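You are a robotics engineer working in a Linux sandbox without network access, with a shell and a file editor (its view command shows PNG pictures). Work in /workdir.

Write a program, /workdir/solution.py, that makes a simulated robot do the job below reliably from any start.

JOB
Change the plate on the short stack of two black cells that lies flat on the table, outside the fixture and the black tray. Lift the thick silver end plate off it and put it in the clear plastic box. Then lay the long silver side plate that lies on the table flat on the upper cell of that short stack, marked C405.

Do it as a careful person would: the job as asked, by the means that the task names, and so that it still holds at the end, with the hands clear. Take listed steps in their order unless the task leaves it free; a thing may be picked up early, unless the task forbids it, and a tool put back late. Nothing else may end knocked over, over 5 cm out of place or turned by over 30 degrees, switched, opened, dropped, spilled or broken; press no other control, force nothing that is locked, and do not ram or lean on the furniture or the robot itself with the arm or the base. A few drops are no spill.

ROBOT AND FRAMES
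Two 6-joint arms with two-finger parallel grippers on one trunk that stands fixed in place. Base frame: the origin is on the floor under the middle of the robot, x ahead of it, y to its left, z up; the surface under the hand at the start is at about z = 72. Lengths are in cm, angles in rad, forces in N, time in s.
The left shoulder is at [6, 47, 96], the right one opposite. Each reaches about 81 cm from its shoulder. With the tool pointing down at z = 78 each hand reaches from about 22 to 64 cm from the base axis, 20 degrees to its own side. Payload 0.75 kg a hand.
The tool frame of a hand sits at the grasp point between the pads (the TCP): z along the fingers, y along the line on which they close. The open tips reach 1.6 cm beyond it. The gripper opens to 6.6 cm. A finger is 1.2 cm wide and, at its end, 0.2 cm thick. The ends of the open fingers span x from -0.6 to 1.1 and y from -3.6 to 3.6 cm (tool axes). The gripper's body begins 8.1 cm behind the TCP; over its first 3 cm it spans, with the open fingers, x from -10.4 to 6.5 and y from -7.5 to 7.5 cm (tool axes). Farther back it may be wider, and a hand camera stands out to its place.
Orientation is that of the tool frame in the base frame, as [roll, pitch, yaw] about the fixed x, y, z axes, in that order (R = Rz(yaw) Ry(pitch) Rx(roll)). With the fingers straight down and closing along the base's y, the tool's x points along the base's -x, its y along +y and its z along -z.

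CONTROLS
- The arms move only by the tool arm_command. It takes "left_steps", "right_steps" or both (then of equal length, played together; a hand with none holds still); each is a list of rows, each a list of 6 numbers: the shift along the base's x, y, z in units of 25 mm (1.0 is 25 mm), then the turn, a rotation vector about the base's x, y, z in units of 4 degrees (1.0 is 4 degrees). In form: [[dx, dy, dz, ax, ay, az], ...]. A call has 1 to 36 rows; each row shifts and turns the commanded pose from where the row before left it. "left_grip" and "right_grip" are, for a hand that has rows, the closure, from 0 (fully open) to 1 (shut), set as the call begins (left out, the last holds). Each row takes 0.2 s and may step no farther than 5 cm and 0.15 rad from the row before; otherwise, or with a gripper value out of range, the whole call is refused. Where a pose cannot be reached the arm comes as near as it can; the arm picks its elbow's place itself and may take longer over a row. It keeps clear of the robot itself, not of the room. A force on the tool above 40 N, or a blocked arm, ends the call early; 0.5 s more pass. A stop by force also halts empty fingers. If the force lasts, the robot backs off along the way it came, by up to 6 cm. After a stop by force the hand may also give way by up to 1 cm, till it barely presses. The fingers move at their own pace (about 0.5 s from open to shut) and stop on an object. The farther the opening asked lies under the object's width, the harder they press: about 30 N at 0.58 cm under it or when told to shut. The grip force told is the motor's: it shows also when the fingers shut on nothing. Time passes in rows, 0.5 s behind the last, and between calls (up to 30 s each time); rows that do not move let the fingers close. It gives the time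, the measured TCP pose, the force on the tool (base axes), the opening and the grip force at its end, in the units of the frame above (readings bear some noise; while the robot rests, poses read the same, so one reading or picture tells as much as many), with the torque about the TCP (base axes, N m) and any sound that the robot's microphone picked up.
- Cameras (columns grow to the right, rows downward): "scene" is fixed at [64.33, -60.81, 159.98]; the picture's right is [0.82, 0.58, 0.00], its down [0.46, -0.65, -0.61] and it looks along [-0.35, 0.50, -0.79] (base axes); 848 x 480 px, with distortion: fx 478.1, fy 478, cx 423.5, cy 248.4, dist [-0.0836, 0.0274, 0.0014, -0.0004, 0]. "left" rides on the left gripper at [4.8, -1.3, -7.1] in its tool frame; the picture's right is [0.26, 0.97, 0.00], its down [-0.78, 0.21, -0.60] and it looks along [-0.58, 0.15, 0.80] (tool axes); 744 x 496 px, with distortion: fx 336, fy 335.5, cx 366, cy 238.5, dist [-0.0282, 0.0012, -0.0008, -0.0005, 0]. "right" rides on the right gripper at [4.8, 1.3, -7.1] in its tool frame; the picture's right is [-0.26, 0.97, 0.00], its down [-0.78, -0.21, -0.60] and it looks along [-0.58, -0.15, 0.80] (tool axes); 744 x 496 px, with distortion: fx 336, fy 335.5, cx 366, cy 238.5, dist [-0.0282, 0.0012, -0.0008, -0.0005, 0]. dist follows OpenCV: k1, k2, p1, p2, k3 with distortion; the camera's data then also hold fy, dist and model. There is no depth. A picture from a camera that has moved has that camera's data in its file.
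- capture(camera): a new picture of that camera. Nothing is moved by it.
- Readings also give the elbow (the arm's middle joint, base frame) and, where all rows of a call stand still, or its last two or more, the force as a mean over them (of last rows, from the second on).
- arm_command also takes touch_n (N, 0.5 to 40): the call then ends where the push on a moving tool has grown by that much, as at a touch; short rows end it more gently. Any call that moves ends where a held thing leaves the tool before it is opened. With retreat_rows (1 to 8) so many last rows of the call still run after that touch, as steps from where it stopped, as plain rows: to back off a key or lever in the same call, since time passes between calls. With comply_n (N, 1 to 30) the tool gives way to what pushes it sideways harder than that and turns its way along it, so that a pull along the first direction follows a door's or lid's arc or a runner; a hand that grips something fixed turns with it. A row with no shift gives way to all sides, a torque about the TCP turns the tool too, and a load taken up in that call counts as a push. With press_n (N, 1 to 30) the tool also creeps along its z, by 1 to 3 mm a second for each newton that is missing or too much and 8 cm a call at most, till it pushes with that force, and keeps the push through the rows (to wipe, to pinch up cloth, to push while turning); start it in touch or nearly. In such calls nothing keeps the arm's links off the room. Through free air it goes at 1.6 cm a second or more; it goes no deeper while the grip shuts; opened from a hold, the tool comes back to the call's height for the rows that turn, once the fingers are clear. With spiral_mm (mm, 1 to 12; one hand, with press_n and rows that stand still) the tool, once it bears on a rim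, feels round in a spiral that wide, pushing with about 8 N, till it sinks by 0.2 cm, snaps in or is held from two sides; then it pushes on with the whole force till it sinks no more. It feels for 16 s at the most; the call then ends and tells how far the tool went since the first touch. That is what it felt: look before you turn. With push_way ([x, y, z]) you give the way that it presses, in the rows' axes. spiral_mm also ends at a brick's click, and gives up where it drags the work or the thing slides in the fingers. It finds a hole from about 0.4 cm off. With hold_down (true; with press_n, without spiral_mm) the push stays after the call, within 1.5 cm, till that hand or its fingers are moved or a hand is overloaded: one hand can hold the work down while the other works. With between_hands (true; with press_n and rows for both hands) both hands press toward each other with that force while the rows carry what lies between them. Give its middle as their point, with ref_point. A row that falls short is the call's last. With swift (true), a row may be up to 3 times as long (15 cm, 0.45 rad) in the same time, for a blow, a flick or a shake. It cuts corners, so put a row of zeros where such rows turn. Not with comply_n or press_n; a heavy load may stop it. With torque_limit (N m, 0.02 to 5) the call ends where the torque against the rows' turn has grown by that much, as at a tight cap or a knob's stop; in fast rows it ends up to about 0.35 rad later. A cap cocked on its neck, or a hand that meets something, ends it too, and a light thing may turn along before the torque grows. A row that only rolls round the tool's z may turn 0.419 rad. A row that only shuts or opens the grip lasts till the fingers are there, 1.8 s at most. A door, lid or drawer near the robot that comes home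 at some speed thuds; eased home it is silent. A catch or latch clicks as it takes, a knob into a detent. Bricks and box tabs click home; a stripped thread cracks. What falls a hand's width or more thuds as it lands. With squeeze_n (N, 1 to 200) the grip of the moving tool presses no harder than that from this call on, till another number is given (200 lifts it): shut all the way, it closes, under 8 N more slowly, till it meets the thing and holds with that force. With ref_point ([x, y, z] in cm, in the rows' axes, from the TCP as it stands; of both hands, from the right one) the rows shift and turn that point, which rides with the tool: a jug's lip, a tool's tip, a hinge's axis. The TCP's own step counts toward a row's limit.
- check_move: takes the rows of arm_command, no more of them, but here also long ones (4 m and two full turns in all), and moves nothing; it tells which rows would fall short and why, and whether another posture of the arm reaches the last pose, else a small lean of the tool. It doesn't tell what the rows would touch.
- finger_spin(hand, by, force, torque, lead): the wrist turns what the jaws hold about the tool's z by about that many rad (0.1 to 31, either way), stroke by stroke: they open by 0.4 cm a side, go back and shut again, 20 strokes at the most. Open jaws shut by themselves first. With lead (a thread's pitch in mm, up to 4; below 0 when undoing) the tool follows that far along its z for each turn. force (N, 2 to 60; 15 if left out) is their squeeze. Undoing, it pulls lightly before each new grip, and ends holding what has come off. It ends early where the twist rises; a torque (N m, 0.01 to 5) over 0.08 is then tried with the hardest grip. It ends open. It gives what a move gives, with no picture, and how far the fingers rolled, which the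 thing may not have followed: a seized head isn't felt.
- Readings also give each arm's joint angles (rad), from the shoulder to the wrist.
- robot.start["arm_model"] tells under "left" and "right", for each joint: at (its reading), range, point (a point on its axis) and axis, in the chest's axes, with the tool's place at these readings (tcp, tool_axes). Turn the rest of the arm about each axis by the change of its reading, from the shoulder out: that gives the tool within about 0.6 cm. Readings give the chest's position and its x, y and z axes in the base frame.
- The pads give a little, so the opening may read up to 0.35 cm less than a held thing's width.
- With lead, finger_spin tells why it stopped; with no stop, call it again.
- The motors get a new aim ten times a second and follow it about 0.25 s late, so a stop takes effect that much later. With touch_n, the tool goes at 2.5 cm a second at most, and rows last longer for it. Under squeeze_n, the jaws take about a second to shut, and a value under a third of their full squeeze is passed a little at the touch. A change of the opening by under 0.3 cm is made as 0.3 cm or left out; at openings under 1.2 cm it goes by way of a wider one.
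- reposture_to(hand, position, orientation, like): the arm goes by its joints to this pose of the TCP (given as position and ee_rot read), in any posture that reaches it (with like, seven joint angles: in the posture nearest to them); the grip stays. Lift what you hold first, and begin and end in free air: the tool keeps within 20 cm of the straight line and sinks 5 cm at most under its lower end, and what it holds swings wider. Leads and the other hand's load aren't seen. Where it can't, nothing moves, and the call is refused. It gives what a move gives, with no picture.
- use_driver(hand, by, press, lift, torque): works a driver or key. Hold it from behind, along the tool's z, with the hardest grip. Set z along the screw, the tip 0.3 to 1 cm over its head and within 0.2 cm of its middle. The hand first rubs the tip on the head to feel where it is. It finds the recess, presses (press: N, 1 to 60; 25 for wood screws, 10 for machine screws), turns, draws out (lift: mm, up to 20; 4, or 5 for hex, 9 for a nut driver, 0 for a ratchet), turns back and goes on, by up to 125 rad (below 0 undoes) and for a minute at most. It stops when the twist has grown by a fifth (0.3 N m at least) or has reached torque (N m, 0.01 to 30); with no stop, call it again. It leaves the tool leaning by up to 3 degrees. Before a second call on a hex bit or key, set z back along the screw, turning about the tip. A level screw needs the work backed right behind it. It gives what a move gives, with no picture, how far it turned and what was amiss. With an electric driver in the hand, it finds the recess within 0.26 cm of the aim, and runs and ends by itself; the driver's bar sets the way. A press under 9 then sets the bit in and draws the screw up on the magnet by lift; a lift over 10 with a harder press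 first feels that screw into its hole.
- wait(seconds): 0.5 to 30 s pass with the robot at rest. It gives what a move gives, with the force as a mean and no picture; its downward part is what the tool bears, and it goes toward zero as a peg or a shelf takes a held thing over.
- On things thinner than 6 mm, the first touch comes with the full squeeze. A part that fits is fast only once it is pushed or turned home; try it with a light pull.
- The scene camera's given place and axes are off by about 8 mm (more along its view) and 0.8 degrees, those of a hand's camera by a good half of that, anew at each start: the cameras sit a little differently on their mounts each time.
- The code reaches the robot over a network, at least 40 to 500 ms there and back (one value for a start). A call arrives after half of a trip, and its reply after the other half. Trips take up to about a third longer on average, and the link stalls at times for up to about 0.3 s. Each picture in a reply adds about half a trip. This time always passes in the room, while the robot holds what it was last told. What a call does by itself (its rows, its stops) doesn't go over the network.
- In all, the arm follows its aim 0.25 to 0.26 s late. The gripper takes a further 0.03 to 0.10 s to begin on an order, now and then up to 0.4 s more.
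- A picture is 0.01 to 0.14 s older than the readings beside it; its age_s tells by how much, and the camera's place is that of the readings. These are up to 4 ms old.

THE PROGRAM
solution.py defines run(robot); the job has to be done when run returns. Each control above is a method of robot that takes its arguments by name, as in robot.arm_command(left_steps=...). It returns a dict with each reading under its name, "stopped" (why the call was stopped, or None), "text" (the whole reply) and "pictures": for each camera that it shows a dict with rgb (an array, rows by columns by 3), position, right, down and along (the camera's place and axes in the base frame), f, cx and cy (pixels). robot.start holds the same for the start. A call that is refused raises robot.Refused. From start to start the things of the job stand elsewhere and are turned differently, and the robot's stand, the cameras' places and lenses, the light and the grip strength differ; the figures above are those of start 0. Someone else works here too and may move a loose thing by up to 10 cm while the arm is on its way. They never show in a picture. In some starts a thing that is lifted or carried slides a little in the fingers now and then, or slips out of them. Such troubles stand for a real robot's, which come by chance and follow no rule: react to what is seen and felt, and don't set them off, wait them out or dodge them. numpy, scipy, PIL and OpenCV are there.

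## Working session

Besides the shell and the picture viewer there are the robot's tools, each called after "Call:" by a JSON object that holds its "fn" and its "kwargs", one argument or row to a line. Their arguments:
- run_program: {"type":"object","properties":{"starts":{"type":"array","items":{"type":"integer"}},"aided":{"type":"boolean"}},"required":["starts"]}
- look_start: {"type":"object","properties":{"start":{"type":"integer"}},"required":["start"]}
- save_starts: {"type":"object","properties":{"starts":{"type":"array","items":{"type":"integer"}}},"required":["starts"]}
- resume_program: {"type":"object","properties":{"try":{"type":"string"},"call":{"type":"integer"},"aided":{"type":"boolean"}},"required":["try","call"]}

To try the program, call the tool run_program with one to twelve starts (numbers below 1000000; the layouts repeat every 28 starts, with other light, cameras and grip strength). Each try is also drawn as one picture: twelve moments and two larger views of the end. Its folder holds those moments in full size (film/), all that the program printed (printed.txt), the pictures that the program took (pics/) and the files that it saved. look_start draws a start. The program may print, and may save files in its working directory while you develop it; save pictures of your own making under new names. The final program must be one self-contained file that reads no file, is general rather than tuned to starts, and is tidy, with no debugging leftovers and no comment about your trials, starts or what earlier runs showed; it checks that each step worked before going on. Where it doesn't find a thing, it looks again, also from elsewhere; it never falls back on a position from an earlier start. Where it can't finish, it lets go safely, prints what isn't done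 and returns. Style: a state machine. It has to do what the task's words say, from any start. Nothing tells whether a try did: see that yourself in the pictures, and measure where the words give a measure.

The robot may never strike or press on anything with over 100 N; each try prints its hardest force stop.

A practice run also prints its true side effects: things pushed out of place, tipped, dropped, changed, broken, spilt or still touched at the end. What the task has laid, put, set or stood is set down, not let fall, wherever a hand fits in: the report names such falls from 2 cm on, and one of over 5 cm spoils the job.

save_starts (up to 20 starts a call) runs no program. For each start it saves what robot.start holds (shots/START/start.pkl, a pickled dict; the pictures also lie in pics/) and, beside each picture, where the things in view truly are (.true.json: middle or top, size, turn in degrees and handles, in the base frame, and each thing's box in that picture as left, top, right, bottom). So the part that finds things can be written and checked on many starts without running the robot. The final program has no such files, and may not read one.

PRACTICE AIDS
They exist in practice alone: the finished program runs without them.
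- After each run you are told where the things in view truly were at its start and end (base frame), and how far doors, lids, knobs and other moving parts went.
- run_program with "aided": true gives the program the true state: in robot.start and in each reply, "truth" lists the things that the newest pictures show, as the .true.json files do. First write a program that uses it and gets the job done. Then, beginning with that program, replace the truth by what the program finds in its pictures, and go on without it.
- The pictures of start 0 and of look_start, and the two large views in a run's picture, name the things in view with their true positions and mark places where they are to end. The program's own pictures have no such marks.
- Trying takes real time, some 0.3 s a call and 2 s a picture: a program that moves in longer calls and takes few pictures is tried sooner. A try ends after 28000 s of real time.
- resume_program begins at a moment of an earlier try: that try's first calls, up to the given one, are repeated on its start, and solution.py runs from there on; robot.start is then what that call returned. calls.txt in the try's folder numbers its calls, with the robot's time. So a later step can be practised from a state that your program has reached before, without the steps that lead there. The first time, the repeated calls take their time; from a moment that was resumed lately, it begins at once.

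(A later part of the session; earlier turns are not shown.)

```bash
cd /workdir; cat src/c_vision.py
```

```text
# ---------------------------------------------------------------- vision

FINE_SCALES = [(1.2, 1), (0.7, 1)]  # blur in pixels, and the stride through a shape's edge samples
CHANCE = 0.15  # the quality of a match with nothing in particular
DOUBT = 0.004  # how strongly a fit is drawn to its guess

# How far a fit may stray from its guess: the thing's shift and turn, then the camera's turn.
SCENE_SPREAD = np.r_[1, 1, 1, np.radians([0, 0, 2, 0, 0, 0])]
AFAR_SPREAD = np.r_[1.5, 1.5, 0.7, np.radians([0, 0, 4, 3.5, 3.5, 0])]
CLOSE_SPREAD = np.r_[0.7, 0.7, 0.5, np.radians([0, 0, 2, 1.5, 1.5, 0])]
CARRIED_SPREAD = np.r_[1.2, 1.2, 1, np.radians([5, 5, 3, 0, 0, 0])]
LEANING_SPREAD = np.r_[1, 1, 1, np.radians([5, 5, 3, 0, 0, 0])]


class Camera:
    """A camera's lens and pose; `pivot` is the point about which its pose may be turned wrongly."""

    def __init__(self, lens, position, R, pivot):
        self.lens, self.position, self.R, self.pivot = lens, position, R, pivot

    def turned(self, turn):
        return Camera(self.lens, self.pivot + turn @ (self.position - self.pivot), self.R @ turn.T, self.pivot)

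    def project(self, points):
        return self.pixels((points - self.position) @ self.R.T)

    def pixels(self, q):
        """Where points given in the camera's own axes lie in its picture."""
        fx, fy, cx, cy, k1, k2, p1, p2, k3 = self.lens
        depth = np.maximum(q[..., 2], 0.3)
        x, y = np.clip(q[..., 0] / depth, -1.5, 1.5), np.clip(q[..., 1] / depth, -1.2, 1.2)
        r2 = x * x + y * y
        gain = 1 + r2 * (k1 + r2 * (k2 + r2 * k3)) + 2 * (p1 * y + p2 * x)
        return np.stack([fx * (x * gain + p2 * r2) + cx, fy * (y * gain + p1 * r2) + cy], -1)


def blur(image, sigma):
    return cv2.GaussianBlur(image, (0, 0), sigma)


def edge_field(image, free):
    """Edge direction (as a doubled angle) times a contrast-free strength, per pixel."""
    smooth = blur(image, 0.8)
    gx, gy = cv2.Sobel(smooth, cv2.CV_32F, 1, 0), cv2.Sobel(smooth, cv2.CV_32F, 0, 1)
    xx, yy, xy = (gx * gx).sum(2), (gy * gy).sum(2), (gx * gy).sum(2)
    energy = xx + yy
    noise = np.percentile(energy[free], 30) if free.any() else 0.0
    field = np.dstack([xx - yy, 2 * xy]) / (0.5 * energy + blur(energy, 2.0) + 6 * noise + 4)[..., None]
    return (field * free[..., None]).astype(np.float32)


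class View:
    """One picture, with the parts of it that are hidden."""

    def __init__(self, picture, pivot=None):
        position = np.array(picture["position"], float)
        lens = [float(a) for a in (picture["f"], picture.get("fy", picture["f"]), picture["cx"], picture["cy"],
                                   *picture.get("dist", [0] * 5))]
        R = Rotation.from_matrix([picture["right"], picture["down"], picture["along"]]).as_matrix()
        self.camera = Camera(lens, position, R, position if pivot is None else pivot)
        self.rgb = picture["rgb"]
        self.image = self.rgb.astype(np.float32) @ np.array(
            [[0.33, 0.25], [0.34, 0.0], [0.33, -0.25]], np.float32)
        self.free = np.zeros(self.rgb.shape[:2], np.uint8)
        self.free[3:-3, 3:-3] = 1
        self.fields = {}
        self.scales = [(2, 2)] + FINE_SCALES if pivot is None else [(6, 3), (3.5, 2), (2, 1)] + FINE_SCALES

    def shows(self, pixels):
        return cv2.remap(self.free, pixels, None, cv2.INTER_NEAREST)[0]

    def field(self, sigma):
        """The edge field, blurred so that a lone edge keeps its strength."""
        if not self.fields:
            self.fields[0] = edge_field(self.image, self.free > 0)
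        if sigma not in self.fields:
            self.fields[sigma] = blur(self.fields[0], sigma) * math.sqrt(sigma + 0.3)
        return self.fields[sigma]

    def without(self, bodies, margin=3):
        """A copy in which whatever lies behind the given convex bodies is hidden."""
        view = copy.copy(self)
        view.free, view.fields = self.free.copy(), {}
        for body in bodies:
            hull = cv2.convexHull(np.clip(self.camera.project(body), -9000, 9000).astype(np.int32))
            cv2.fillConvexPoly(view.free, hull, 0)
            cv2.polylines(view.free, [hull], True, 0, 2 * margin)
        return view

    def flat_field(self, camera, xs, ys, z):
        """The edge field of the picture laid out on a level plane."""
        grid = np.stack(np.broadcast_arrays(xs[None, :], ys[:, None], z), -1)
        pixels = camera.project(grid).astype(np.float32)
        free = cv2.remap(self.free, pixels, None, cv2.INTER_NEAREST) > 0
        return edge_field(cv2.remap(self.image, pixels, None, cv2.INTER_LINEAR), free)


def seen_edges(thing, camera):
    return thing.shape.seen_from(thing.local(camera.position))


def level_lies(shape, z):
    return [Thing(shape, z * UP, rz(yaw)) for yaw in np.arange(0, 180, 3) * DEG]


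def leaning_lies(shape):
    """A shape tilted and turned in all ways, with its lowest corner on the table."""
    steps = np.arange(-60, 61, 12) * DEG
    tilts = [rot(tilt) for tilt in grid(steps, steps, [0]) if 0.1 < length(tilt) < 1.1]
    return [Thing(shape, (TABLE - (shape.corners @ tilt[2]).min()) * UP, rz(yaw) @ tilt)
            for tilt in tilts for yaw in np.arange(0, 180, 5) * DEG]


def sweep(view, camera, lies, area, count):
    """The best few places in an area (x0, x1, y0, y1) for a thing in one of these lies, with their scores."""
    cell, shape = 0.5, lies[0].shape
    pad = math.ceil(length(shape.size) / 2 / cell) + 2
    nx, ny = round((area[1] - area[0]) / cell) + 1, round((area[3] - area[2]) / cell) + 1
    xs = area[0] + (np.arange(2 * (nx + 2 * pad)) / 2 - pad) * cell
    ys = area[2] + (np.arange(2 * (ny + 2 * pad)) / 2 - pad) * cell

    @functools.cache
    def layer(height):
        return blur(view.flat_field(camera, xs, ys, 0.75 * height), 1.3)[::2, ::2]

    @functools.cache
    def response(height, angle):
        return layer(height) @ np.float32([-math.cos(angle * math.pi / 12), -math.sin(angle * math.pi / 12)])

    scores = np.zeros((len(lies), ny, nx), np.float32)
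    for lie, score in zip(lies, scores):
        ray = middle_of(area) + lie.position - camera.position
        points, tangents = shape.seen_from(-ray @ lie.R)
        points, tangents = lie.world(points[tangents[:, 2] == 0]), tangents[tangents[:, 2] == 0] @ lie.R.T
        ways = tangents - ray * tangents[:, 2:] / ray[2]
        angles = np.round(np.arctan2(ways[:, 1], ways[:, 0]) * 24 / math.pi) % 24
        for i, j, height, angle in np.c_[points[:, :2] / cell + pad, points[:, 2] / 0.75, angles].round().astype(int).tolist():
            score += response(height, angle)[j:j + ny, i:i + nx]
        score /= len(points)
    axes, found = np.array([lie.R[:, 0] for lie in lies]), []
    for _ in range(count):
        k, j, i = np.unravel_index(scores.argmax(), scores.shape)
        found.append((scores[k, j, i], Thing(shape, lies[k].position + [area[0] + i * cell, area[2] + j * cell, 0], lies[k].R)))
        scores[abs(axes @ axes[k]) > math.cos(20 * DEG), max(0, j - 3):j + 4, max(0, i - 3):i + 4] = -1
    return found


class Match(namedtuple("Match", "thing turn quality share")):
    """A fitted thing, the camera's turn, how well the edges in view agree, and the share of them that is in view."""

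    @property
    def evidence(self):
        return (self.quality - CHANCE) * self.share


class Matcher:
    """Fits a thing's pose and the camera's turn to the edges of one picture, from many starts at once.

    The nine unknowns are the thing's shift and turn from a guess and the camera's turn, all in base axes.
    """

    def __init__(self, view, guess, spread):
        self.view, self.guess, self.spread = view, guess, np.maximum(spread, 1e-4)

    def project(self, x, points):
        camera, guess = self.view.camera, self.guess
        look = camera.R @ Rotation.from_rotvec(-x[:, 6:]).as_matrix()
        R = look @ Rotation.from_rotvec(x[:, 3:6]).as_matrix() @ guess.R
        origin = np.einsum("nij,nj->ni", look, guess.position + x[:, :3] - camera.pivot)
        origin += camera.R @ (camera.pivot - camera.position)
        return camera.pixels(points.astype(np.float32) @ R.swapaxes(1, 2).astype(np.float32) + origin[:, None].astype(np.float32))

    def solution(self, x):
        return Thing(self.guess.shape, self.guess.position + x[:3], rot(x[3:6]) @ self.guess.R), rot(x[6:])

    def climb(self, x, sigma, stride):
        """Move each row of x uphill on the edge field blurred by sigma; gives the rows, best first, and its rating."""
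        thing, turn = self.solution(x[0])
        points, tangents = (a[::stride] for a in seen_edges(thing, self.view.camera.turned(turn)))
        way = self.project(x, points + 0.1 * tangents) - self.project(x, points)
        normal = way[..., ::-1] * np.float32([1, -1]) / (length(way)[..., None] + 1e-9)
        doubled = np.stack([normal[..., 0] ** 2 - normal[..., 1] ** 2, 2 * normal[..., 0] * normal[..., 1]], -1)
        nudged = self.project(x[0] + np.r_[np.zeros((1, 9)), np.eye(9) * 2e-3], points)
        slopes = dot(nudged[1:] - nudged[0], normal[0]) / 2e-3 * self.view.shows(nudged[:1])
        field, width = self.view.field(sigma), math.hypot(sigma, 0.9)
        count = max(self.view.shows(nudged[:1]).sum(), 0.4 * len(points))

        def response(pixels):
            return dot(cv2.remap(field, pixels, None, cv2.INTER_LINEAR), doubled)

        pull = DOUBT / self.spread ** 2
        stiffness = np.linalg.inv(0.3 * slopes @ slopes.T / count / width ** 2 + np.diag(pull + 0.05 / self.spread ** 2))
        for _ in range(5):
            pixels = self.project(x, points)
            uphill = (response(pixels + width * normal) - response(pixels - width * normal)) / width
            x = x + (uphill @ slopes.T / count - pull * x) @ stiffness
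        scores = response(self.project(x, points)).sum(1) / count
        order = np.argsort(0.5 * x ** 2 @ pull - scores)
        return x[order], scores[order[0]], count / len(points)

    def best(self, starts, tilt=(0, 0, 0)):
        """Thin out random starts from coarse to fine, then twice more round the winner."""
        random = np.random.default_rng(0)
        x = np.r_[np.zeros(6), tilt][None]
        for scales, share in ((self.view.scales, 1.0), (FINE_SCALES, 0.4), (FINE_SCALES[1:], 0.25)):
            x = np.r_[x[:1], x[0] + random.normal(size=(int(starts * share), 9)) * self.spread * share]
            for sigma, stride in scales:
                x, *rating = self.climb(x, sigma, stride)
                x = x[:max(len(x) // 6, 10)]
        return Match(*self.solution(x[0]), *rating)


def search(view, shape, regions, spread):
    """Matches of a shape that lies level in one of the regions (area, height), turned any way."""
    tilts = grid((-1, 0, 1), (-1, 0, 1), [0]) * spread[6:] if spread[6] else np.zeros((1, 3))
    found = [(score, thing, tilt, area) for tilt in tilts for area, z in regions
             for score, thing in sweep(view, view.camera.turned(rot(tilt)), level_lies(shape, z), area, 1 if spread[6] else 8)]
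    found.sort(key=lambda guess: -guess[0])
    matches = [(Matcher(view, thing, spread).best(400, tilt), area) for _, thing, tilt, area in found[:8]]
    return [match for match, area in matches if within(match.thing.position, area + np.tile(both(0.7), 2))]


def search_leaning(view, shape, area):
    """Matches of a shape that stands on the table in an area and leans on something; none is seen edge on."""
    def faces(thing, place):
        sight = view.camera.position - place
        return thing.normal @ sight > 0.55 * length(sight)

    lies = [lie for lie in leaning_lies(shape) if faces(lie, middle_of(area) + lie.position)]
    guesses = [thing for _, thing in sweep(view, view.camera, lies, area, 40) if faces(thing, thing.position)]
    matches = [Matcher(view, thing, LEANING_SPREAD).best(600) for thing in guesses[:12]]
    return [match for match in matches if match.thing.leaning and faces(match.thing, match.thing.position)]


def middle_of(area):
    return np.array([area[0] + area[1], area[2] + area[3], 0]) / 2


def around(place, distance):
    return np.repeat(place[:2], 2) + np.tile(both(distance), 2)


def overlap(area, other):
    return np.where([True, False] * 2, np.maximum(area, other), np.minimum(area, other))


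def within(place, area):
    return area[0] <= place[0] <= area[1] and area[2] <= place[1] <= area[3]


def red_button(view, area, z):
    """Where a round red button lies in an area, if one is seen there."""
    cell = 0.25
    xs, ys = np.arange(area[0], area[1], cell), np.arange(area[2], area[3], cell)
    pixels = view.camera.project(np.stack(np.broadcast_arrays(xs[None, :], ys[:, None], z), -1)).astype(np.float32)
    r, g, b = cv2.remap(view.rgb, pixels, None, cv2.INTER_LINEAR).astype(float).transpose(2, 0, 1)
    red = (r > 1.5 * np.maximum(g, b) + 10) & (abs(g - b) < 0.25 * r)
    _, _, stats, centres = cv2.connectedComponentsWithStats(red.astype(np.uint8))
    for (_, _, width, height, count), (i, j) in sorted(zip(stats[1:], centres[1:]), key=lambda blob: -blob[0][4]):
        if 4 < count * cell ** 2 < 30 and max(width, height) * cell < 8:
            return np.array([area[0] + i * cell, area[2] + j * cell, z])
    return None
```

```bash
cd /workdir; cat src/d_arm.py src/e_plan.py
```

```text
# ---------------------------------------------------------------- arms

TIP = np.array([0.9, 0.0, 1.6])
LENS = np.array([4.8, 0.0, -7.1])
SIGHT = np.array([-0.42, 0.0, 0.91])  # a line of sight that passes between the open fingers
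DOWN = np.diag([-1.0, 1.0, -1.0])
FINGER = np.array([[-0.1, 0.0, 1.7], [1.1, 0.0, 1.7], [-0.1, 0.25, 1.7], [1.1, 0.25, 1.7],
                   [-2.7, 0.5, -4.3], [2.9, 0.5, -4.3], [-2.7, 2.8, -4.3], [2.9, 2.8, -4.3],
                   [2.7, 0.4, -3.2], [2.7, 2.6, -3.2], [-2.0, 0.7, -7.0], [2.0, 0.7, -7.0], [2.0, 2.8, -7.0]])
HAND = np.array(  # balls (x, y, z, radius) in the tool frame: fingers, camera, rail, motor, bracket, wrist
    [[0, y, -2.2, 1.2] for y in (-3, 3)] + [[x, y, -4.6, 1.4] for x in (-1.5, 1.5) for y in (-3.4, 3.4)]
    + [[5.3, y, -7.8, 1.2] for y in (-1.3, 1.3)]
    + [[x, y, -8.2, 1.2] for x in (-0.8, 0.8) for y in (-6.3, -3.5, 3.5, 6.3)] + [[-1.5, 0, -11, 3]]
    + [[x, y, -11.2, 2.3] for x in (-7.5, -10.2) for y in (-1.1, 1.1)] + [[0, 0, z, 4.2] for z in (-15.5, -18, -21)])
LIMB_RADIUS = 3.3
FULL_OPENING = 6.6
EMPTY = 0.07  # shut fingers read less than this with nothing between them
FREE_REACH = 56.8  # of the wrist from the shoulder; beyond it the joints' friction may read as a collision
OVERSTRETCH = 2.0  # how far beyond a limit of reach an arm may go where nothing else will do

Posture = namedtuple("Posture", "elbow wrist bearing reach shoulder_lift forearm_roll wrist_bend hand_roll")


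def orientation(poses):
    """The tool's axes at hand poses."""
    heading, lean, roll = poses[..., 3], poses[..., 4, None], poses[..., 5, None]
    ahead, left = unit(heading), unit(heading + math.pi / 2)
    down = np.sin(lean) * ahead - np.cos(lean) * UP
    return np.stack([-np.cos(lean) * ahead - np.sin(lean) * UP, np.cos(roll) * left - np.sin(roll) * down,
                     np.sin(roll) * left + np.cos(roll) * down], -1)


def pose_of(tips, R):
    """The hand poses with these fingertips and tool axes."""
    angles = Rotation.from_matrix((R @ DOWN).reshape(-1, 3, 3)).as_euler("ZYX") * [1, -1, 1]
    return np.concatenate([tips, angles.reshape(tips.shape)], -1)


class Arm:
    """One arm: where it is, which poses it can take, and its moves."""

    def __init__(self, robot, side):
        self.robot, self.side = robot, side
        self.outward = 1 if side == "left" else -1
        model = robot.start["arm_model"][side]
        _, shoulder, _, elbow, _, wrist, _ = np.array(model["point"])
        self.shoulder = shoulder + robot.start["chest position"]
        self.upper, self.fore, self.hand = length(np.array([elbow - shoulder, wrist - elbow, model["tcp"] - wrist]))
        self.shift, self.twist = np.zeros(3), np.eye(3)  # how the hand really stands from its reading
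        self.closure, self.loaded = 0.0, False
        self.read(robot.start)

    def read(self, reply):
        self.tcp = self.shift + reply[self.side + "_position"]
        self.R_read = Rotation.from_euler("xyz", reply[self.side + "_ee_rot"]).as_matrix()
        self.opening = reply[self.side + "_grip_width"]
        self.push = reply[self.side + "_ft_force"][2]

    def correct(self, tcp, R):
        """Take this for the tool's true pose and allow for it in later readings; tells whether it is credible."""
        shift, twist = self.shift + tcp - self.tcp, self.R_read.T @ R
        if length(shift[:2]) > 7 or abs(shift[2]) > 2.6 or Rotation.from_matrix(twist).magnitude() > 10 * DEG:
            return False
        self.tcp, self.shoulder, self.shift, self.twist = tcp, self.shoulder + shift - self.shift, shift, twist
        return True

    @property
    def R(self):
        return self.R_read @ self.twist

    @property
    def pose(self):
        return pose_of(self.tcp + self.R @ TIP, self.R)

    def posture(self, poses):
        R = orientation(poses)
        R_read = R @ self.twist.T
        fingers, closing = R_read[..., 2], R_read[..., 1]
        wrist = poses[..., :3] - R @ TIP - self.hand * fingers
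        span = wrist - self.shoulder
        reach, bearing = length(span), np.arctan2(span[..., 1], span[..., 0])
        fold = (self.upper ** 2 + reach ** 2 - self.fore ** 2) / (2 * self.upper * reach)
        lift = np.arcsin(span[..., 2] / reach) + np.arccos(np.clip(fold, -1, 1))
        elbow = self.shoulder + self.upper * turned(unit(lift)[..., [0, 2, 1]], bearing)
        forearm = (wrist - elbow) / length(wrist - elbow)[..., None]
        left = unit(bearing + math.pi / 2)
        hinge = np.cross(forearm, fingers)
        return Posture(elbow, wrist, bearing, reach, lift,
                       np.arctan2(dot(fingers, left), dot(fingers, np.cross(left, forearm))),
                       np.arctan2(length(hinge), dot(forearm, fingers)),
                       np.arctan2(dot(np.cross(hinge, closing), fingers), dot(hinge, closing)))

    def ease(self, poses, reach):
        """How far each joint is from its limit: 0 at the limit, 1 or more with room to spare."""
        p = self.posture(poses)
        return np.stack([(reach + OVERSTRETCH - p.reach) / 5, (p.reach - 19) / 5,
                         (p.shoulder_lift - 11 * DEG) / (5 * DEG),
                         (p.wrist_bend - 14 * DEG) / (12 * DEG), (121 * DEG - p.wrist_bend) / (8 * DEG),
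                         (160 * DEG - abs(p.forearm_roll)) / (25 * DEG), (168 * DEG - abs(p.hand_roll)) / (12 * DEG),
                         (115 * DEG - abs(p.bearing)) / (15 * DEG)], -1)

    def balls(self, poses):
        """Centres and radii of balls that cover the hand and the forearm."""
        R, p = orientation(poses), self.posture(poses)
        hand = poses[..., None, :3] + (HAND[:, :3] - TIP) @ np.swapaxes(R, -1, -2)
        limb = p.wrist[..., None, :] + np.linspace(0.15, 1, 7)[:, None] * (p.elbow - p.wrist)[..., None, :]
        return np.concatenate([hand, limb], -2), np.r_[HAND[:, 3], [LIMB_RADIUS] * 7]

    def fingers(self):
        """The two fingers as convex bodies in the base frame."""
        return [(FINGER + [0, self.opening / 2, 0]) * [1, s, 1] @ self.R.T + self.tcp for s in (1, -1)]

    def bodies(self):
        """Convex bodies that cover the whole arm."""
        centres, radii = self.balls(self.pose)
        corners = grid((-1, 1), (-1, 1), (-1, 1)) * 0.85
        upper_arm = np.r_[centres[-1] + 4 * corners, self.shoulder + 4 * corners]
        return [c + r * corners for c, r in zip(centres, radii)] + [upper_arm] + self.fingers()

    def within_reach(self, pose, reach):
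        """The pose, drawn level toward the shoulder until the wrist is no farther from it than `reach`."""
        p = self.posture(pose)
        height = p.wrist[2] - self.shoulder[2]
        excess = length(p.wrist[:2] - self.shoulder[:2]) - math.sqrt(max(reach ** 2 - height ** 2, 400))
        return pose - np.r_[max(excess, 0) * unit(p.bearing), 0, 0, 0]

    def blend(self, first, last, count):
        """Poses from one to another: the wrist goes straight and the hand is never wound up."""
        ends, shares = np.array([first, last]), np.linspace(0, 1, count)[:, None]
        p = self.posture(ends)
        ends[:, 3] = p.bearing + wrap(ends[:, 3] - p.bearing)
        poses = ends[0] + shares * (ends[1] - ends[0])
        poses[:, :3] += p.wrist[0] + shares * (p.wrist[1] - p.wrist[0]) - self.posture(poses).wrist
        return poses

    def rows_to(self, pose):
        """Rows that lead from the measured pose to another: gentle at both ends, and slow at full stretch."""
        poses = self.blend(self.pose, pose, 200)
        way = np.r_[0, np.cumsum(length(np.diff(poses * [1, 1, 1, 28, 28, 28], axis=0)))]
        pace = np.interp(self.posture(poses).reach, *(([48, 53.5], [2.6, 0.5]) if self.loaded else ([51, 55.5], [3.5, 0.5])))
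        pace = np.minimum(pace, 0.5 + np.sqrt(np.minimum(way, way[-1] - way)))
        times = np.r_[0, np.cumsum(np.diff(way) / pace[1:])]
        ticks = np.linspace(0, times[-1], math.ceil(times[-1] + 0.01) + 1)
        poses = np.stack([np.interp(ticks, times, column) for column in poses.T], 1)
        R = orientation(poses)
        turns = Rotation.from_matrix(R[1:] @ np.swapaxes(R[:-1], 1, 2)).as_rotvec()
        return np.c_[np.diff(poses[:, :3] - R @ TIP, axis=0) / 2.5, turns / (4 * DEG)]

    def send(self, rows):
        """Play rows; tells why the robot stopped them, if it did."""
        for i in range(0, len(rows), 36):
            call = {self.side + "_steps": rows[i:i + 36].tolist(), self.side + "_grip": self.closure}
            try:
                reply = self.robot.arm_command(**call)
            except self.robot.Refused as refusal:
                raise Setback(f"a move was refused: {refusal}")
            self.read(reply)
            if self.loaded and self.opening < EMPTY:
                self.loaded = False
                raise Setback("the part slipped out of the fingers")
            if reply["stopped"]:
                return reply["stopped"]
        return None

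    def take_up(self, slack):
        """Strain the soft joints upward by about as much as they give before the hand rises."""
        self.send(self.rows_to(raised(self.pose, slack)))

    def follow(self, pose, slack=0.0):
        """Head for a pose once, aiming higher by a slack; rows start from the measured pose, which makes up for sag."""
        for _ in range(4):
            stopped = self.send(self.rows_to(self.within_reach(raised(pose, slack), self.posture(pose).reach)))
            if not stopped:
                return
            slack = 0.0
            if pose[2] > self.pose[2] - 1:  # a stop leaves the joints unstrained
                self.take_up(2.5 if self.loaded else 1.5)
        raise Setback(f"the {self.side} arm was {stopped}")

    def move(self, pose, tolerance):
        """Go to a pose and correct until the hand is there; being a little high does no harm."""
        for _ in range(6):
            self.follow(pose)
            if self.is_at(pose, tolerance):
                return

    def is_at(self, pose, tolerance):
        error = self.pose - pose
        error[3] = wrap(error[3])
        return (length(error[:2]) < tolerance and -0.4 - tolerance / 2 < error[2] < 1 + 2 * tolerance
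                and length(error[3:]) < (1 + 3 * tolerance) * DEG)

    def lower(self, pose, up=UP):
        """Go down toward a pose until the hand bears on something; tells how far above it that was."""
        free_push, lost, above = None, 0.0, (self.pose - pose)[:3] @ up
        for _ in range(24):
            step = np.clip(above - 1.5, 0.6, 2.5)
            start = self.pose if free_push is not None and lost else raised(pose, above, up)
            stopped = self.send(self.rows_to(raised(start, -step, up)))
            sunk = above - (self.pose - pose)[:3] @ up
            above -= sunk
            lost = 0.0 if sunk > step / 2 else lost + step - sunk
            if free_push is None and not lost:
                free_push = self.push
            pressing = free_push is not None and self.push > free_push + 14
            if stopped or pressing or above < -1.5 or lost > (0.35 if above < 0.6 else 3.5 if free_push is None else 2):
                break
        return above

    def grip(self, opening):
        """Set the fingers' opening and wait for them."""
        self.loaded = False
        self.closure = 1 - opening / FULL_OPENING
        for _ in range(3):
            if not self.send(np.zeros((4, 6))):  # a stop halts the fingers
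                return

# ---------------------------------------------------------------- planning

def outside(a, b):
    """The signed distance from a corner region, given the distances beyond its two sides."""
    return np.sqrt(np.maximum(a, 0) ** 2 + np.maximum(b, 0) ** 2) + np.minimum(np.maximum(a, b), 0)


def beyond(points, half):
    """How far points lie outside a rectangle round the origin, seen from above."""
    return outside(abs(points[..., 0]) - half[0], abs(points[..., 1]) - half[1])


class Block(namedtuple("Block", "top half R", defaults=[np.eye(3)])):
    """A solid that reaches down from its top, of which the middle and the half size are given."""

    def gap(self, points):
        local = (points - self.top) @ self.R
        return outside(beyond(local, self.half), local[..., 2])


class Walls(Block):
    """The sloping walls and the rim of the box."""

    def gap(self, points):
        local = (points - self.top) @ self.R
        depth = -local[..., 2]
        out = beyond(local, self.half - 5.35) - np.interp(depth, [0, 16], [4.1, 2.3])
        return outside(np.maximum(-out, out - np.interp(depth, [1.7, 3.2], [1.2, 0.15])), -depth)


def obstacle_of(thing):
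    return (Walls if thing.shape is BOX else Block)(thing.world(thing.shape.size * UP), thing.shape.size / 2, thing.R)


TABLE_TOP = Block((0, 0, TABLE), (200, 200))
PLATFORM = Block((0, 0, 83.5), (19, 62))
TRUNK = Block((-3, 0, 200), (5, 5))

Grip = namedtuple("Grip", "x y z heading lean width cost droop")  # the fingertips' place is in the part's frame


def rib_grips(pinches, leans):
    """The end plate's grips at pinches (x, y, direction, width) beside the middle of a pocket, from either way."""
    grips = []
    for (x, y, direction, width), half, lean in itertools.product(pinches, (0, math.pi), leans):
        ahead = 0.75 * math.tan((lean + 18) * DEG) - 0.35  # centres the leaning fingers in the pocket
        tips = [x, y, 0.5] + ahead * unit(direction + half)
        grips.append(Grip(*tips, direction + half, lean * DEG, width, (lean / 45) ** 4, 0))
    return Grip(*np.array(grips).T)


def flange_grips(shorts):
    """The side plate's grips: either flange, at these distances short of its middle."""
    grips = [Grip(way * (0.4 - short), y, 0.15, (1 - way) * math.pi / 2, lean * DEG, 0.16,
                  (lean / 60) ** 4 + min((short / 3) ** 2, 2), 0.5 + short / 2)
             for y, way, lean, short in grid(both(5.3), (1, -1), (0, 15, 25, 35, 40, 45), shorts)]
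    return Grip(*np.array(grips).T)


MIDDLE_RIB = [(0, 0, 0, 0.6)]
OUTER_RIBS = ([(x, y, 0, 0.6) for x, y in grid((-5.15, 0, 5.15), both(5.57))]
              + [(x, y, math.pi / 2, 1.55) for x, y in grid(both(8.3), both(2.8))])

# carry: grips that balance the part; draw: grips that reach farther but can only shift it where it lies;
# slews: turns of the part that the closing fingers take up; reach and lift: the wrist's limits for holding
# and for raising this load; slack: how far the soft joints give before the part leaves its support
Handling = namedtuple("Handling", "carry draw slews reach lift slack")
HANDLING = {END_PLATE: Handling(rib_grips(MIDDLE_RIB, range(5, 40, 5)), rib_grips(MIDDLE_RIB + OUTER_RIBS, range(10, 45, 5)),
                                np.arange(-10, 11, 5) * DEG, 54.5, 51.0, 5.0),
            SIDE_PLATE: Handling(flange_grips((0, 2, 3, 4)), flange_grips(range(-12, 13, 3)), np.zeros(1), 56.5, 56.5, 3.5)}


def slides(spot, radius):
    """Spots (x, y, z, yaw, cost) to which a part at a spot could be shifted without lifting it."""
    steps = range(-int(radius), int(radius) + 1)
    x, y, turn = grid(steps, steps, range(-50, 51, 10)).T
    cost = (x * x + y * y) / 30 + (turn / 60) ** 2
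    return (np.r_[spot, 0] + np.c_[x, y, 0 * x, turn * DEG, cost + 0.4 * (cost > 0)])[np.hypot(x, y) < radius]


def downhill(part):
    """Spots on the table to which a leaning part could be drawn off its support."""
    far, veer, turn = grid(range(2, 19), np.arange(-75, 76, 15) * DEG, (-0.3, 0, 0.3)).T
    places = part.position + far[:, None] * unit(math.atan2(part.normal[1], part.normal[0]) + veer)
    return np.c_[places[:, :2], TABLE + 0 * far, part.yaw + turn, far / 8 + veer ** 2 + 3 * turn ** 2]


def hand_poses(spots, grip):
    """The hand's poses for a part at spots (x, y, z, yaw), one row a spot and one column a grip."""
    yaw = spots[:, 3:4]
    tips = spots[:, None, :3] + turned(np.stack(np.atleast_1d(grip.x, grip.y, grip.z), -1), yaw)
    return np.concatenate([tips, np.stack(np.broadcast_arrays(yaw + grip.heading, grip.lean, 0.0), -1)], -1)


def hand_pose(spot, grip):
    return hand_poses(spot[None], grip)[0, 0]


def held_spot(pose, grip):
    """The spot of a part that is held by a hand at this pose."""
    yaw = pose[3] - grip.heading
    return np.r_[pose[:3] - turned(np.array(grip[:3]), yaw), yaw]


def lifted(pose, grip):
    """The pose at which a held part has just left its support."""
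    return raised(pose, 1.5 + grip.droop)


def outline(shape):
    """Points round the underside of a part."""
    steps = np.linspace(-0.5, 0.5, 9)
    return np.r_[grid(steps, (-0.5, 0.5), [0]), grid((-0.5, 0.5), steps[2:-2:2], [0])] * shape.size


def load_of(shape, grip):
    """The outline of a held part, from the fingertips, with x along the hand's heading."""
    return turned(outline(shape) - [grip.x, grip.y, grip.z + grip.droop], -grip.heading)


def penalty(margins):
    """Zero where all margins are 1 or more, growing toward 0, and endless below it."""
    return np.where(margins.min(-1) < 0, np.inf, (np.clip(1 - margins, 0, 1) ** 2).sum(-1))


def costlier(spots, costs):
    """Spots with costs added to their own, less those that become endless."""
    return np.c_[spots[:, :4], spots[:, 4] + costs][np.isfinite(costs)]


class Room:
    """What an arm has to keep clear of, and how far it may reach."""

    def __init__(self, arm, obstacles, reach):
        self.arm, self.obstacles, self.reach = arm, obstacles, reach

    def gap(self, points):
        return np.min([obstacle.gap(points) for obstacle in self.obstacles], 0)

    def hand_gap(self, poses):
        centres, radii = self.arm.balls(poses)
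        return (self.gap(centres) - radii).min(-1)

    def pose_cost(self, poses, reach):
        ease = self.arm.ease(poses, reach)
        cost = 2 * penalty(ease) + 10 * np.maximum(1 - ease[..., 0], 0) ** 4
        able = np.isfinite(cost)
        if able.any():
            cost[able] += 4 * penalty((self.hand_gap(poses[able])[:, None] - 0.9) / 1.6)
        return cost

    def fitting(self, shape, spots):
        """Those spots (x, y, z, yaw, cost) that a part fits, with a cost for little room added."""
        edge = spots[:, None, :3] + turned(outline(shape), spots[:, 3:4])
        column = np.concatenate([edge + [0, 0, height] for height in (1, 6, 15)], 1)
        beside = [np.where(obstacle.top[2] > spots[:, 2:3] + 0.5, obstacle.gap(column), 9) for obstacle in self.obstacles]
        return costlier(spots, 3 * penalty((np.min(beside, (0, 2))[:, None] - 0.8) / 2.2))

    def resting(self, shape, spots):
        """Those spots at which a part can be left, with a cost for poor support added."""
        overhang = self.gap(spots[:, None, :3] + 3 * unit(np.arange(8) * math.pi / 4) - [0, 0, 2]).max(1) + 0.5
        return self.fitting(shape, costlier(spots, np.where(overhang < 1.4, 2 * np.maximum(overhang, 0) ** 2, np.inf)))

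    def place_costs(self, spots, grips):
        """The cost of holding a part at spots, one row a spot and one column a grip."""
        return self.pose_cost(hand_poses(spots, grips), self.reach) + spots[:, 4:]

    def launch(self, shape, grip, pick):
        """The pose from which to raise a part: over its place, or as much nearer as its weight and the box need."""
        spots = slides(held_spot(pick, grip), 11)
        spots = costlier(spots, self.pose_cost(hand_poses(spots, grip)[:, 0], HANDLING[shape].lift))
        spots = self.fitting(shape, spots[np.argsort(spots[:, 4])[:1500]])
        for pose in hand_poses(spots[np.argsort(spots[:, 4])[:15]], grip)[:, 0]:
            if self.way_cost([lifted(pick, grip), lifted(pose, grip)], load_of(shape, grip))[1]:
                return lifted(pose, grip)
        return lifted(pick, grip)

    def way_cost(self, stops, load):
        """The cost of going through these poses, and whether it is safe."""
        poses = np.concatenate([self.arm.blend(a, b, 3 + int(length((b - a)[:3]) / 2 + 10 * abs(wrap(b[3] - a[3]))))
                                for a, b in zip(stops, stops[1:])])
        steps = np.r_[0, length(np.diff(poses * [1, 1, 1, 8, 8, 8], axis=0))]
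        ease, gaps = self.arm.ease(poses, self.reach), self.hand_gap(poses)
        if load is not None:
            gaps = np.minimum(gaps, self.gap(poses[:, None, :3] + turned(load, poses[:, 3:4])).min(-1))
        away = length(poses[:, None, :3] - poses[[0, -1], :3])
        spare = min((gaps - np.minimum(1.5, (gaps[[0, -1]] - 0.5 + 0.05 * away).min(-1))).min(),
                    3 * (ease - np.minimum(0, ease[0] - 0.1)).min())
        crowding = np.maximum(1 - gaps / 4.5, 0) ** 2 + 0.3 * (np.maximum(1 - ease / 0.7, 0) ** 2).sum(1)
        return steps @ (0.03 + crowding) + 20 * max(-spare, 0), spare >= 0

    def route(self, first, last, load=None):
        """The stops on a clear way up, across and down from one pose to another, or None."""
        arm = self.arm
        start, end = arm.posture(first), arm.posture(last)
        easy = self.reach - 2

        def stops(climb, aside, out, x2, y2, x, y, turn, straighten):
            height = max(first[2], last[2]) + climb
            x1, y1, _ = turned(np.array([out, aside, 0]), start.bearing)
            up = arm.within_reach(np.r_[first[:2] + [x1, y1], height, first[3:]], max(start.reach, easy))
            over = arm.within_reach(np.r_[last[:2] + [x2, y2], height, last[3:]], max(end.reach, easy))
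            middle = arm.blend(up, over, 3)[1]
            bend = np.array([x, y, 0, turn, -straighten * middle[4], 0])
            way = [first, up] + [arm.within_reach(middle + bend, easy)] * bool(bend.any()) + [over]
            return [a for a, b in zip(way, way[1:] + [last]) if abs(a - b).max() > 0.01] + [last]

        if abs(first - last).max() <= 0.01:
            return [last]
        choices = [(0, 2, 4, 6, 9, 12, 15, 18), (0, -9, -6, -3, 3, 6, 9)] + [(0, -4, -2, 2, 4)] * 3
        choices += [(0, -7, 7), (0, -7, 7), (0, -0.7, 0.7), (0, 1) if load is None else (0,)]
        best = [0] * len(choices)
        cost, safe = self.way_cost(stops(*best), load)
        for i in list(range(len(choices))) * 2:
            for value in choices[i]:
                trial = best[:i] + [value] + best[i + 1:]
                if trial != best and (result := self.way_cost(stops(*trial), load))[0] < cost - 0.02:
                    best, (cost, safe) = trial, result
        return stops(*best)[1:] if safe else None

    def over(self, pose, height, up=UP):
        """A pose above another, drawn in if it would overstretch the arm."""
        return self.arm.within_reach(raised(pose, height, up), max(self.reach - 0.2, self.arm.posture(pose).reach))

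    def carry_route(self, shape, grip, first, spot):
        """The stops on the way of a held part to a little above a spot, or None."""
        return self.route(first, self.over(hand_pose(spot, grip), 4 + grip.droop), load_of(shape, grip))


Leg = namedtuple("Leg", "arm grip pick spot cost carried")


def same_start(leg, other):
    """Whether two legs begin with the same hand in about the same pose."""
    return bool(other and leg.arm is other.arm and length((leg.pick - other.pick) * [1, 1, 0, 0, 9, 0]) < 2
                and abs(wrap(leg.pick[3] - other.pick[3])) < 12 * DEG)


def onward(rooms, shape, stages, goals):
    """Those stages from which a part can be taken on to a goal, with the cost of that added."""
    grips, stages, costs = HANDLING[shape].carry, rooms[0].resting(shape, stages), np.inf
    for room in rooms:
        finish = room.place_costs(goals, grips).min(0, initial=np.inf) + grips.cost
        costs = np.minimum(costs, (room.pose_cost(hand_poses(stages, grips), FREE_REACH - 0.5) + finish).min(1))
    return costlier(stages, costs)


def legs(rooms, part, spots, carried):
    """Ways to take hold of a part and to carry it, or else to draw it, to one of the spots."""
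    handling, found = HANDLING[part.shape], []
    grips = handling.carry if carried else handling.draw
    local = hand_poses(np.zeros((1, 4)), grips) + handling.slews[:, None, None] * np.eye(6)[3]
    picks = pose_of(part.world(local[..., :3]), part.R @ orientation(local))
    tips = [picks[..., :3] + side * (grips.width[:, None] / 2 + 1.7) * orientation(picks)[..., 1] for side in (1, -1)]
    for room in rooms:
        costs = room.pose_cost(picks, FREE_REACH) + (handling.slews[:, None] / (12 * DEG)) ** 2 + grips.cost
        costs += 6 * np.clip(-room.gap(np.array(tips)), 0, 1).sum(0)
        able = np.flatnonzero(np.isfinite(costs.min(0)))
        totals = costs.min(0)[able] + room.place_costs(spots, Grip(*np.array(grips)[:, able]))
        for g, total in zip(able, totals.T):
            grip, pick = Grip(*np.array(grips)[:, g]), picks[costs[:, g].argmin(), g]
            found += [Leg(room.arm, grip, pick, spots[s], total[s], carried)
                      for s in np.argsort(total)[:3] if np.isfinite(total[s])]
    return found
```

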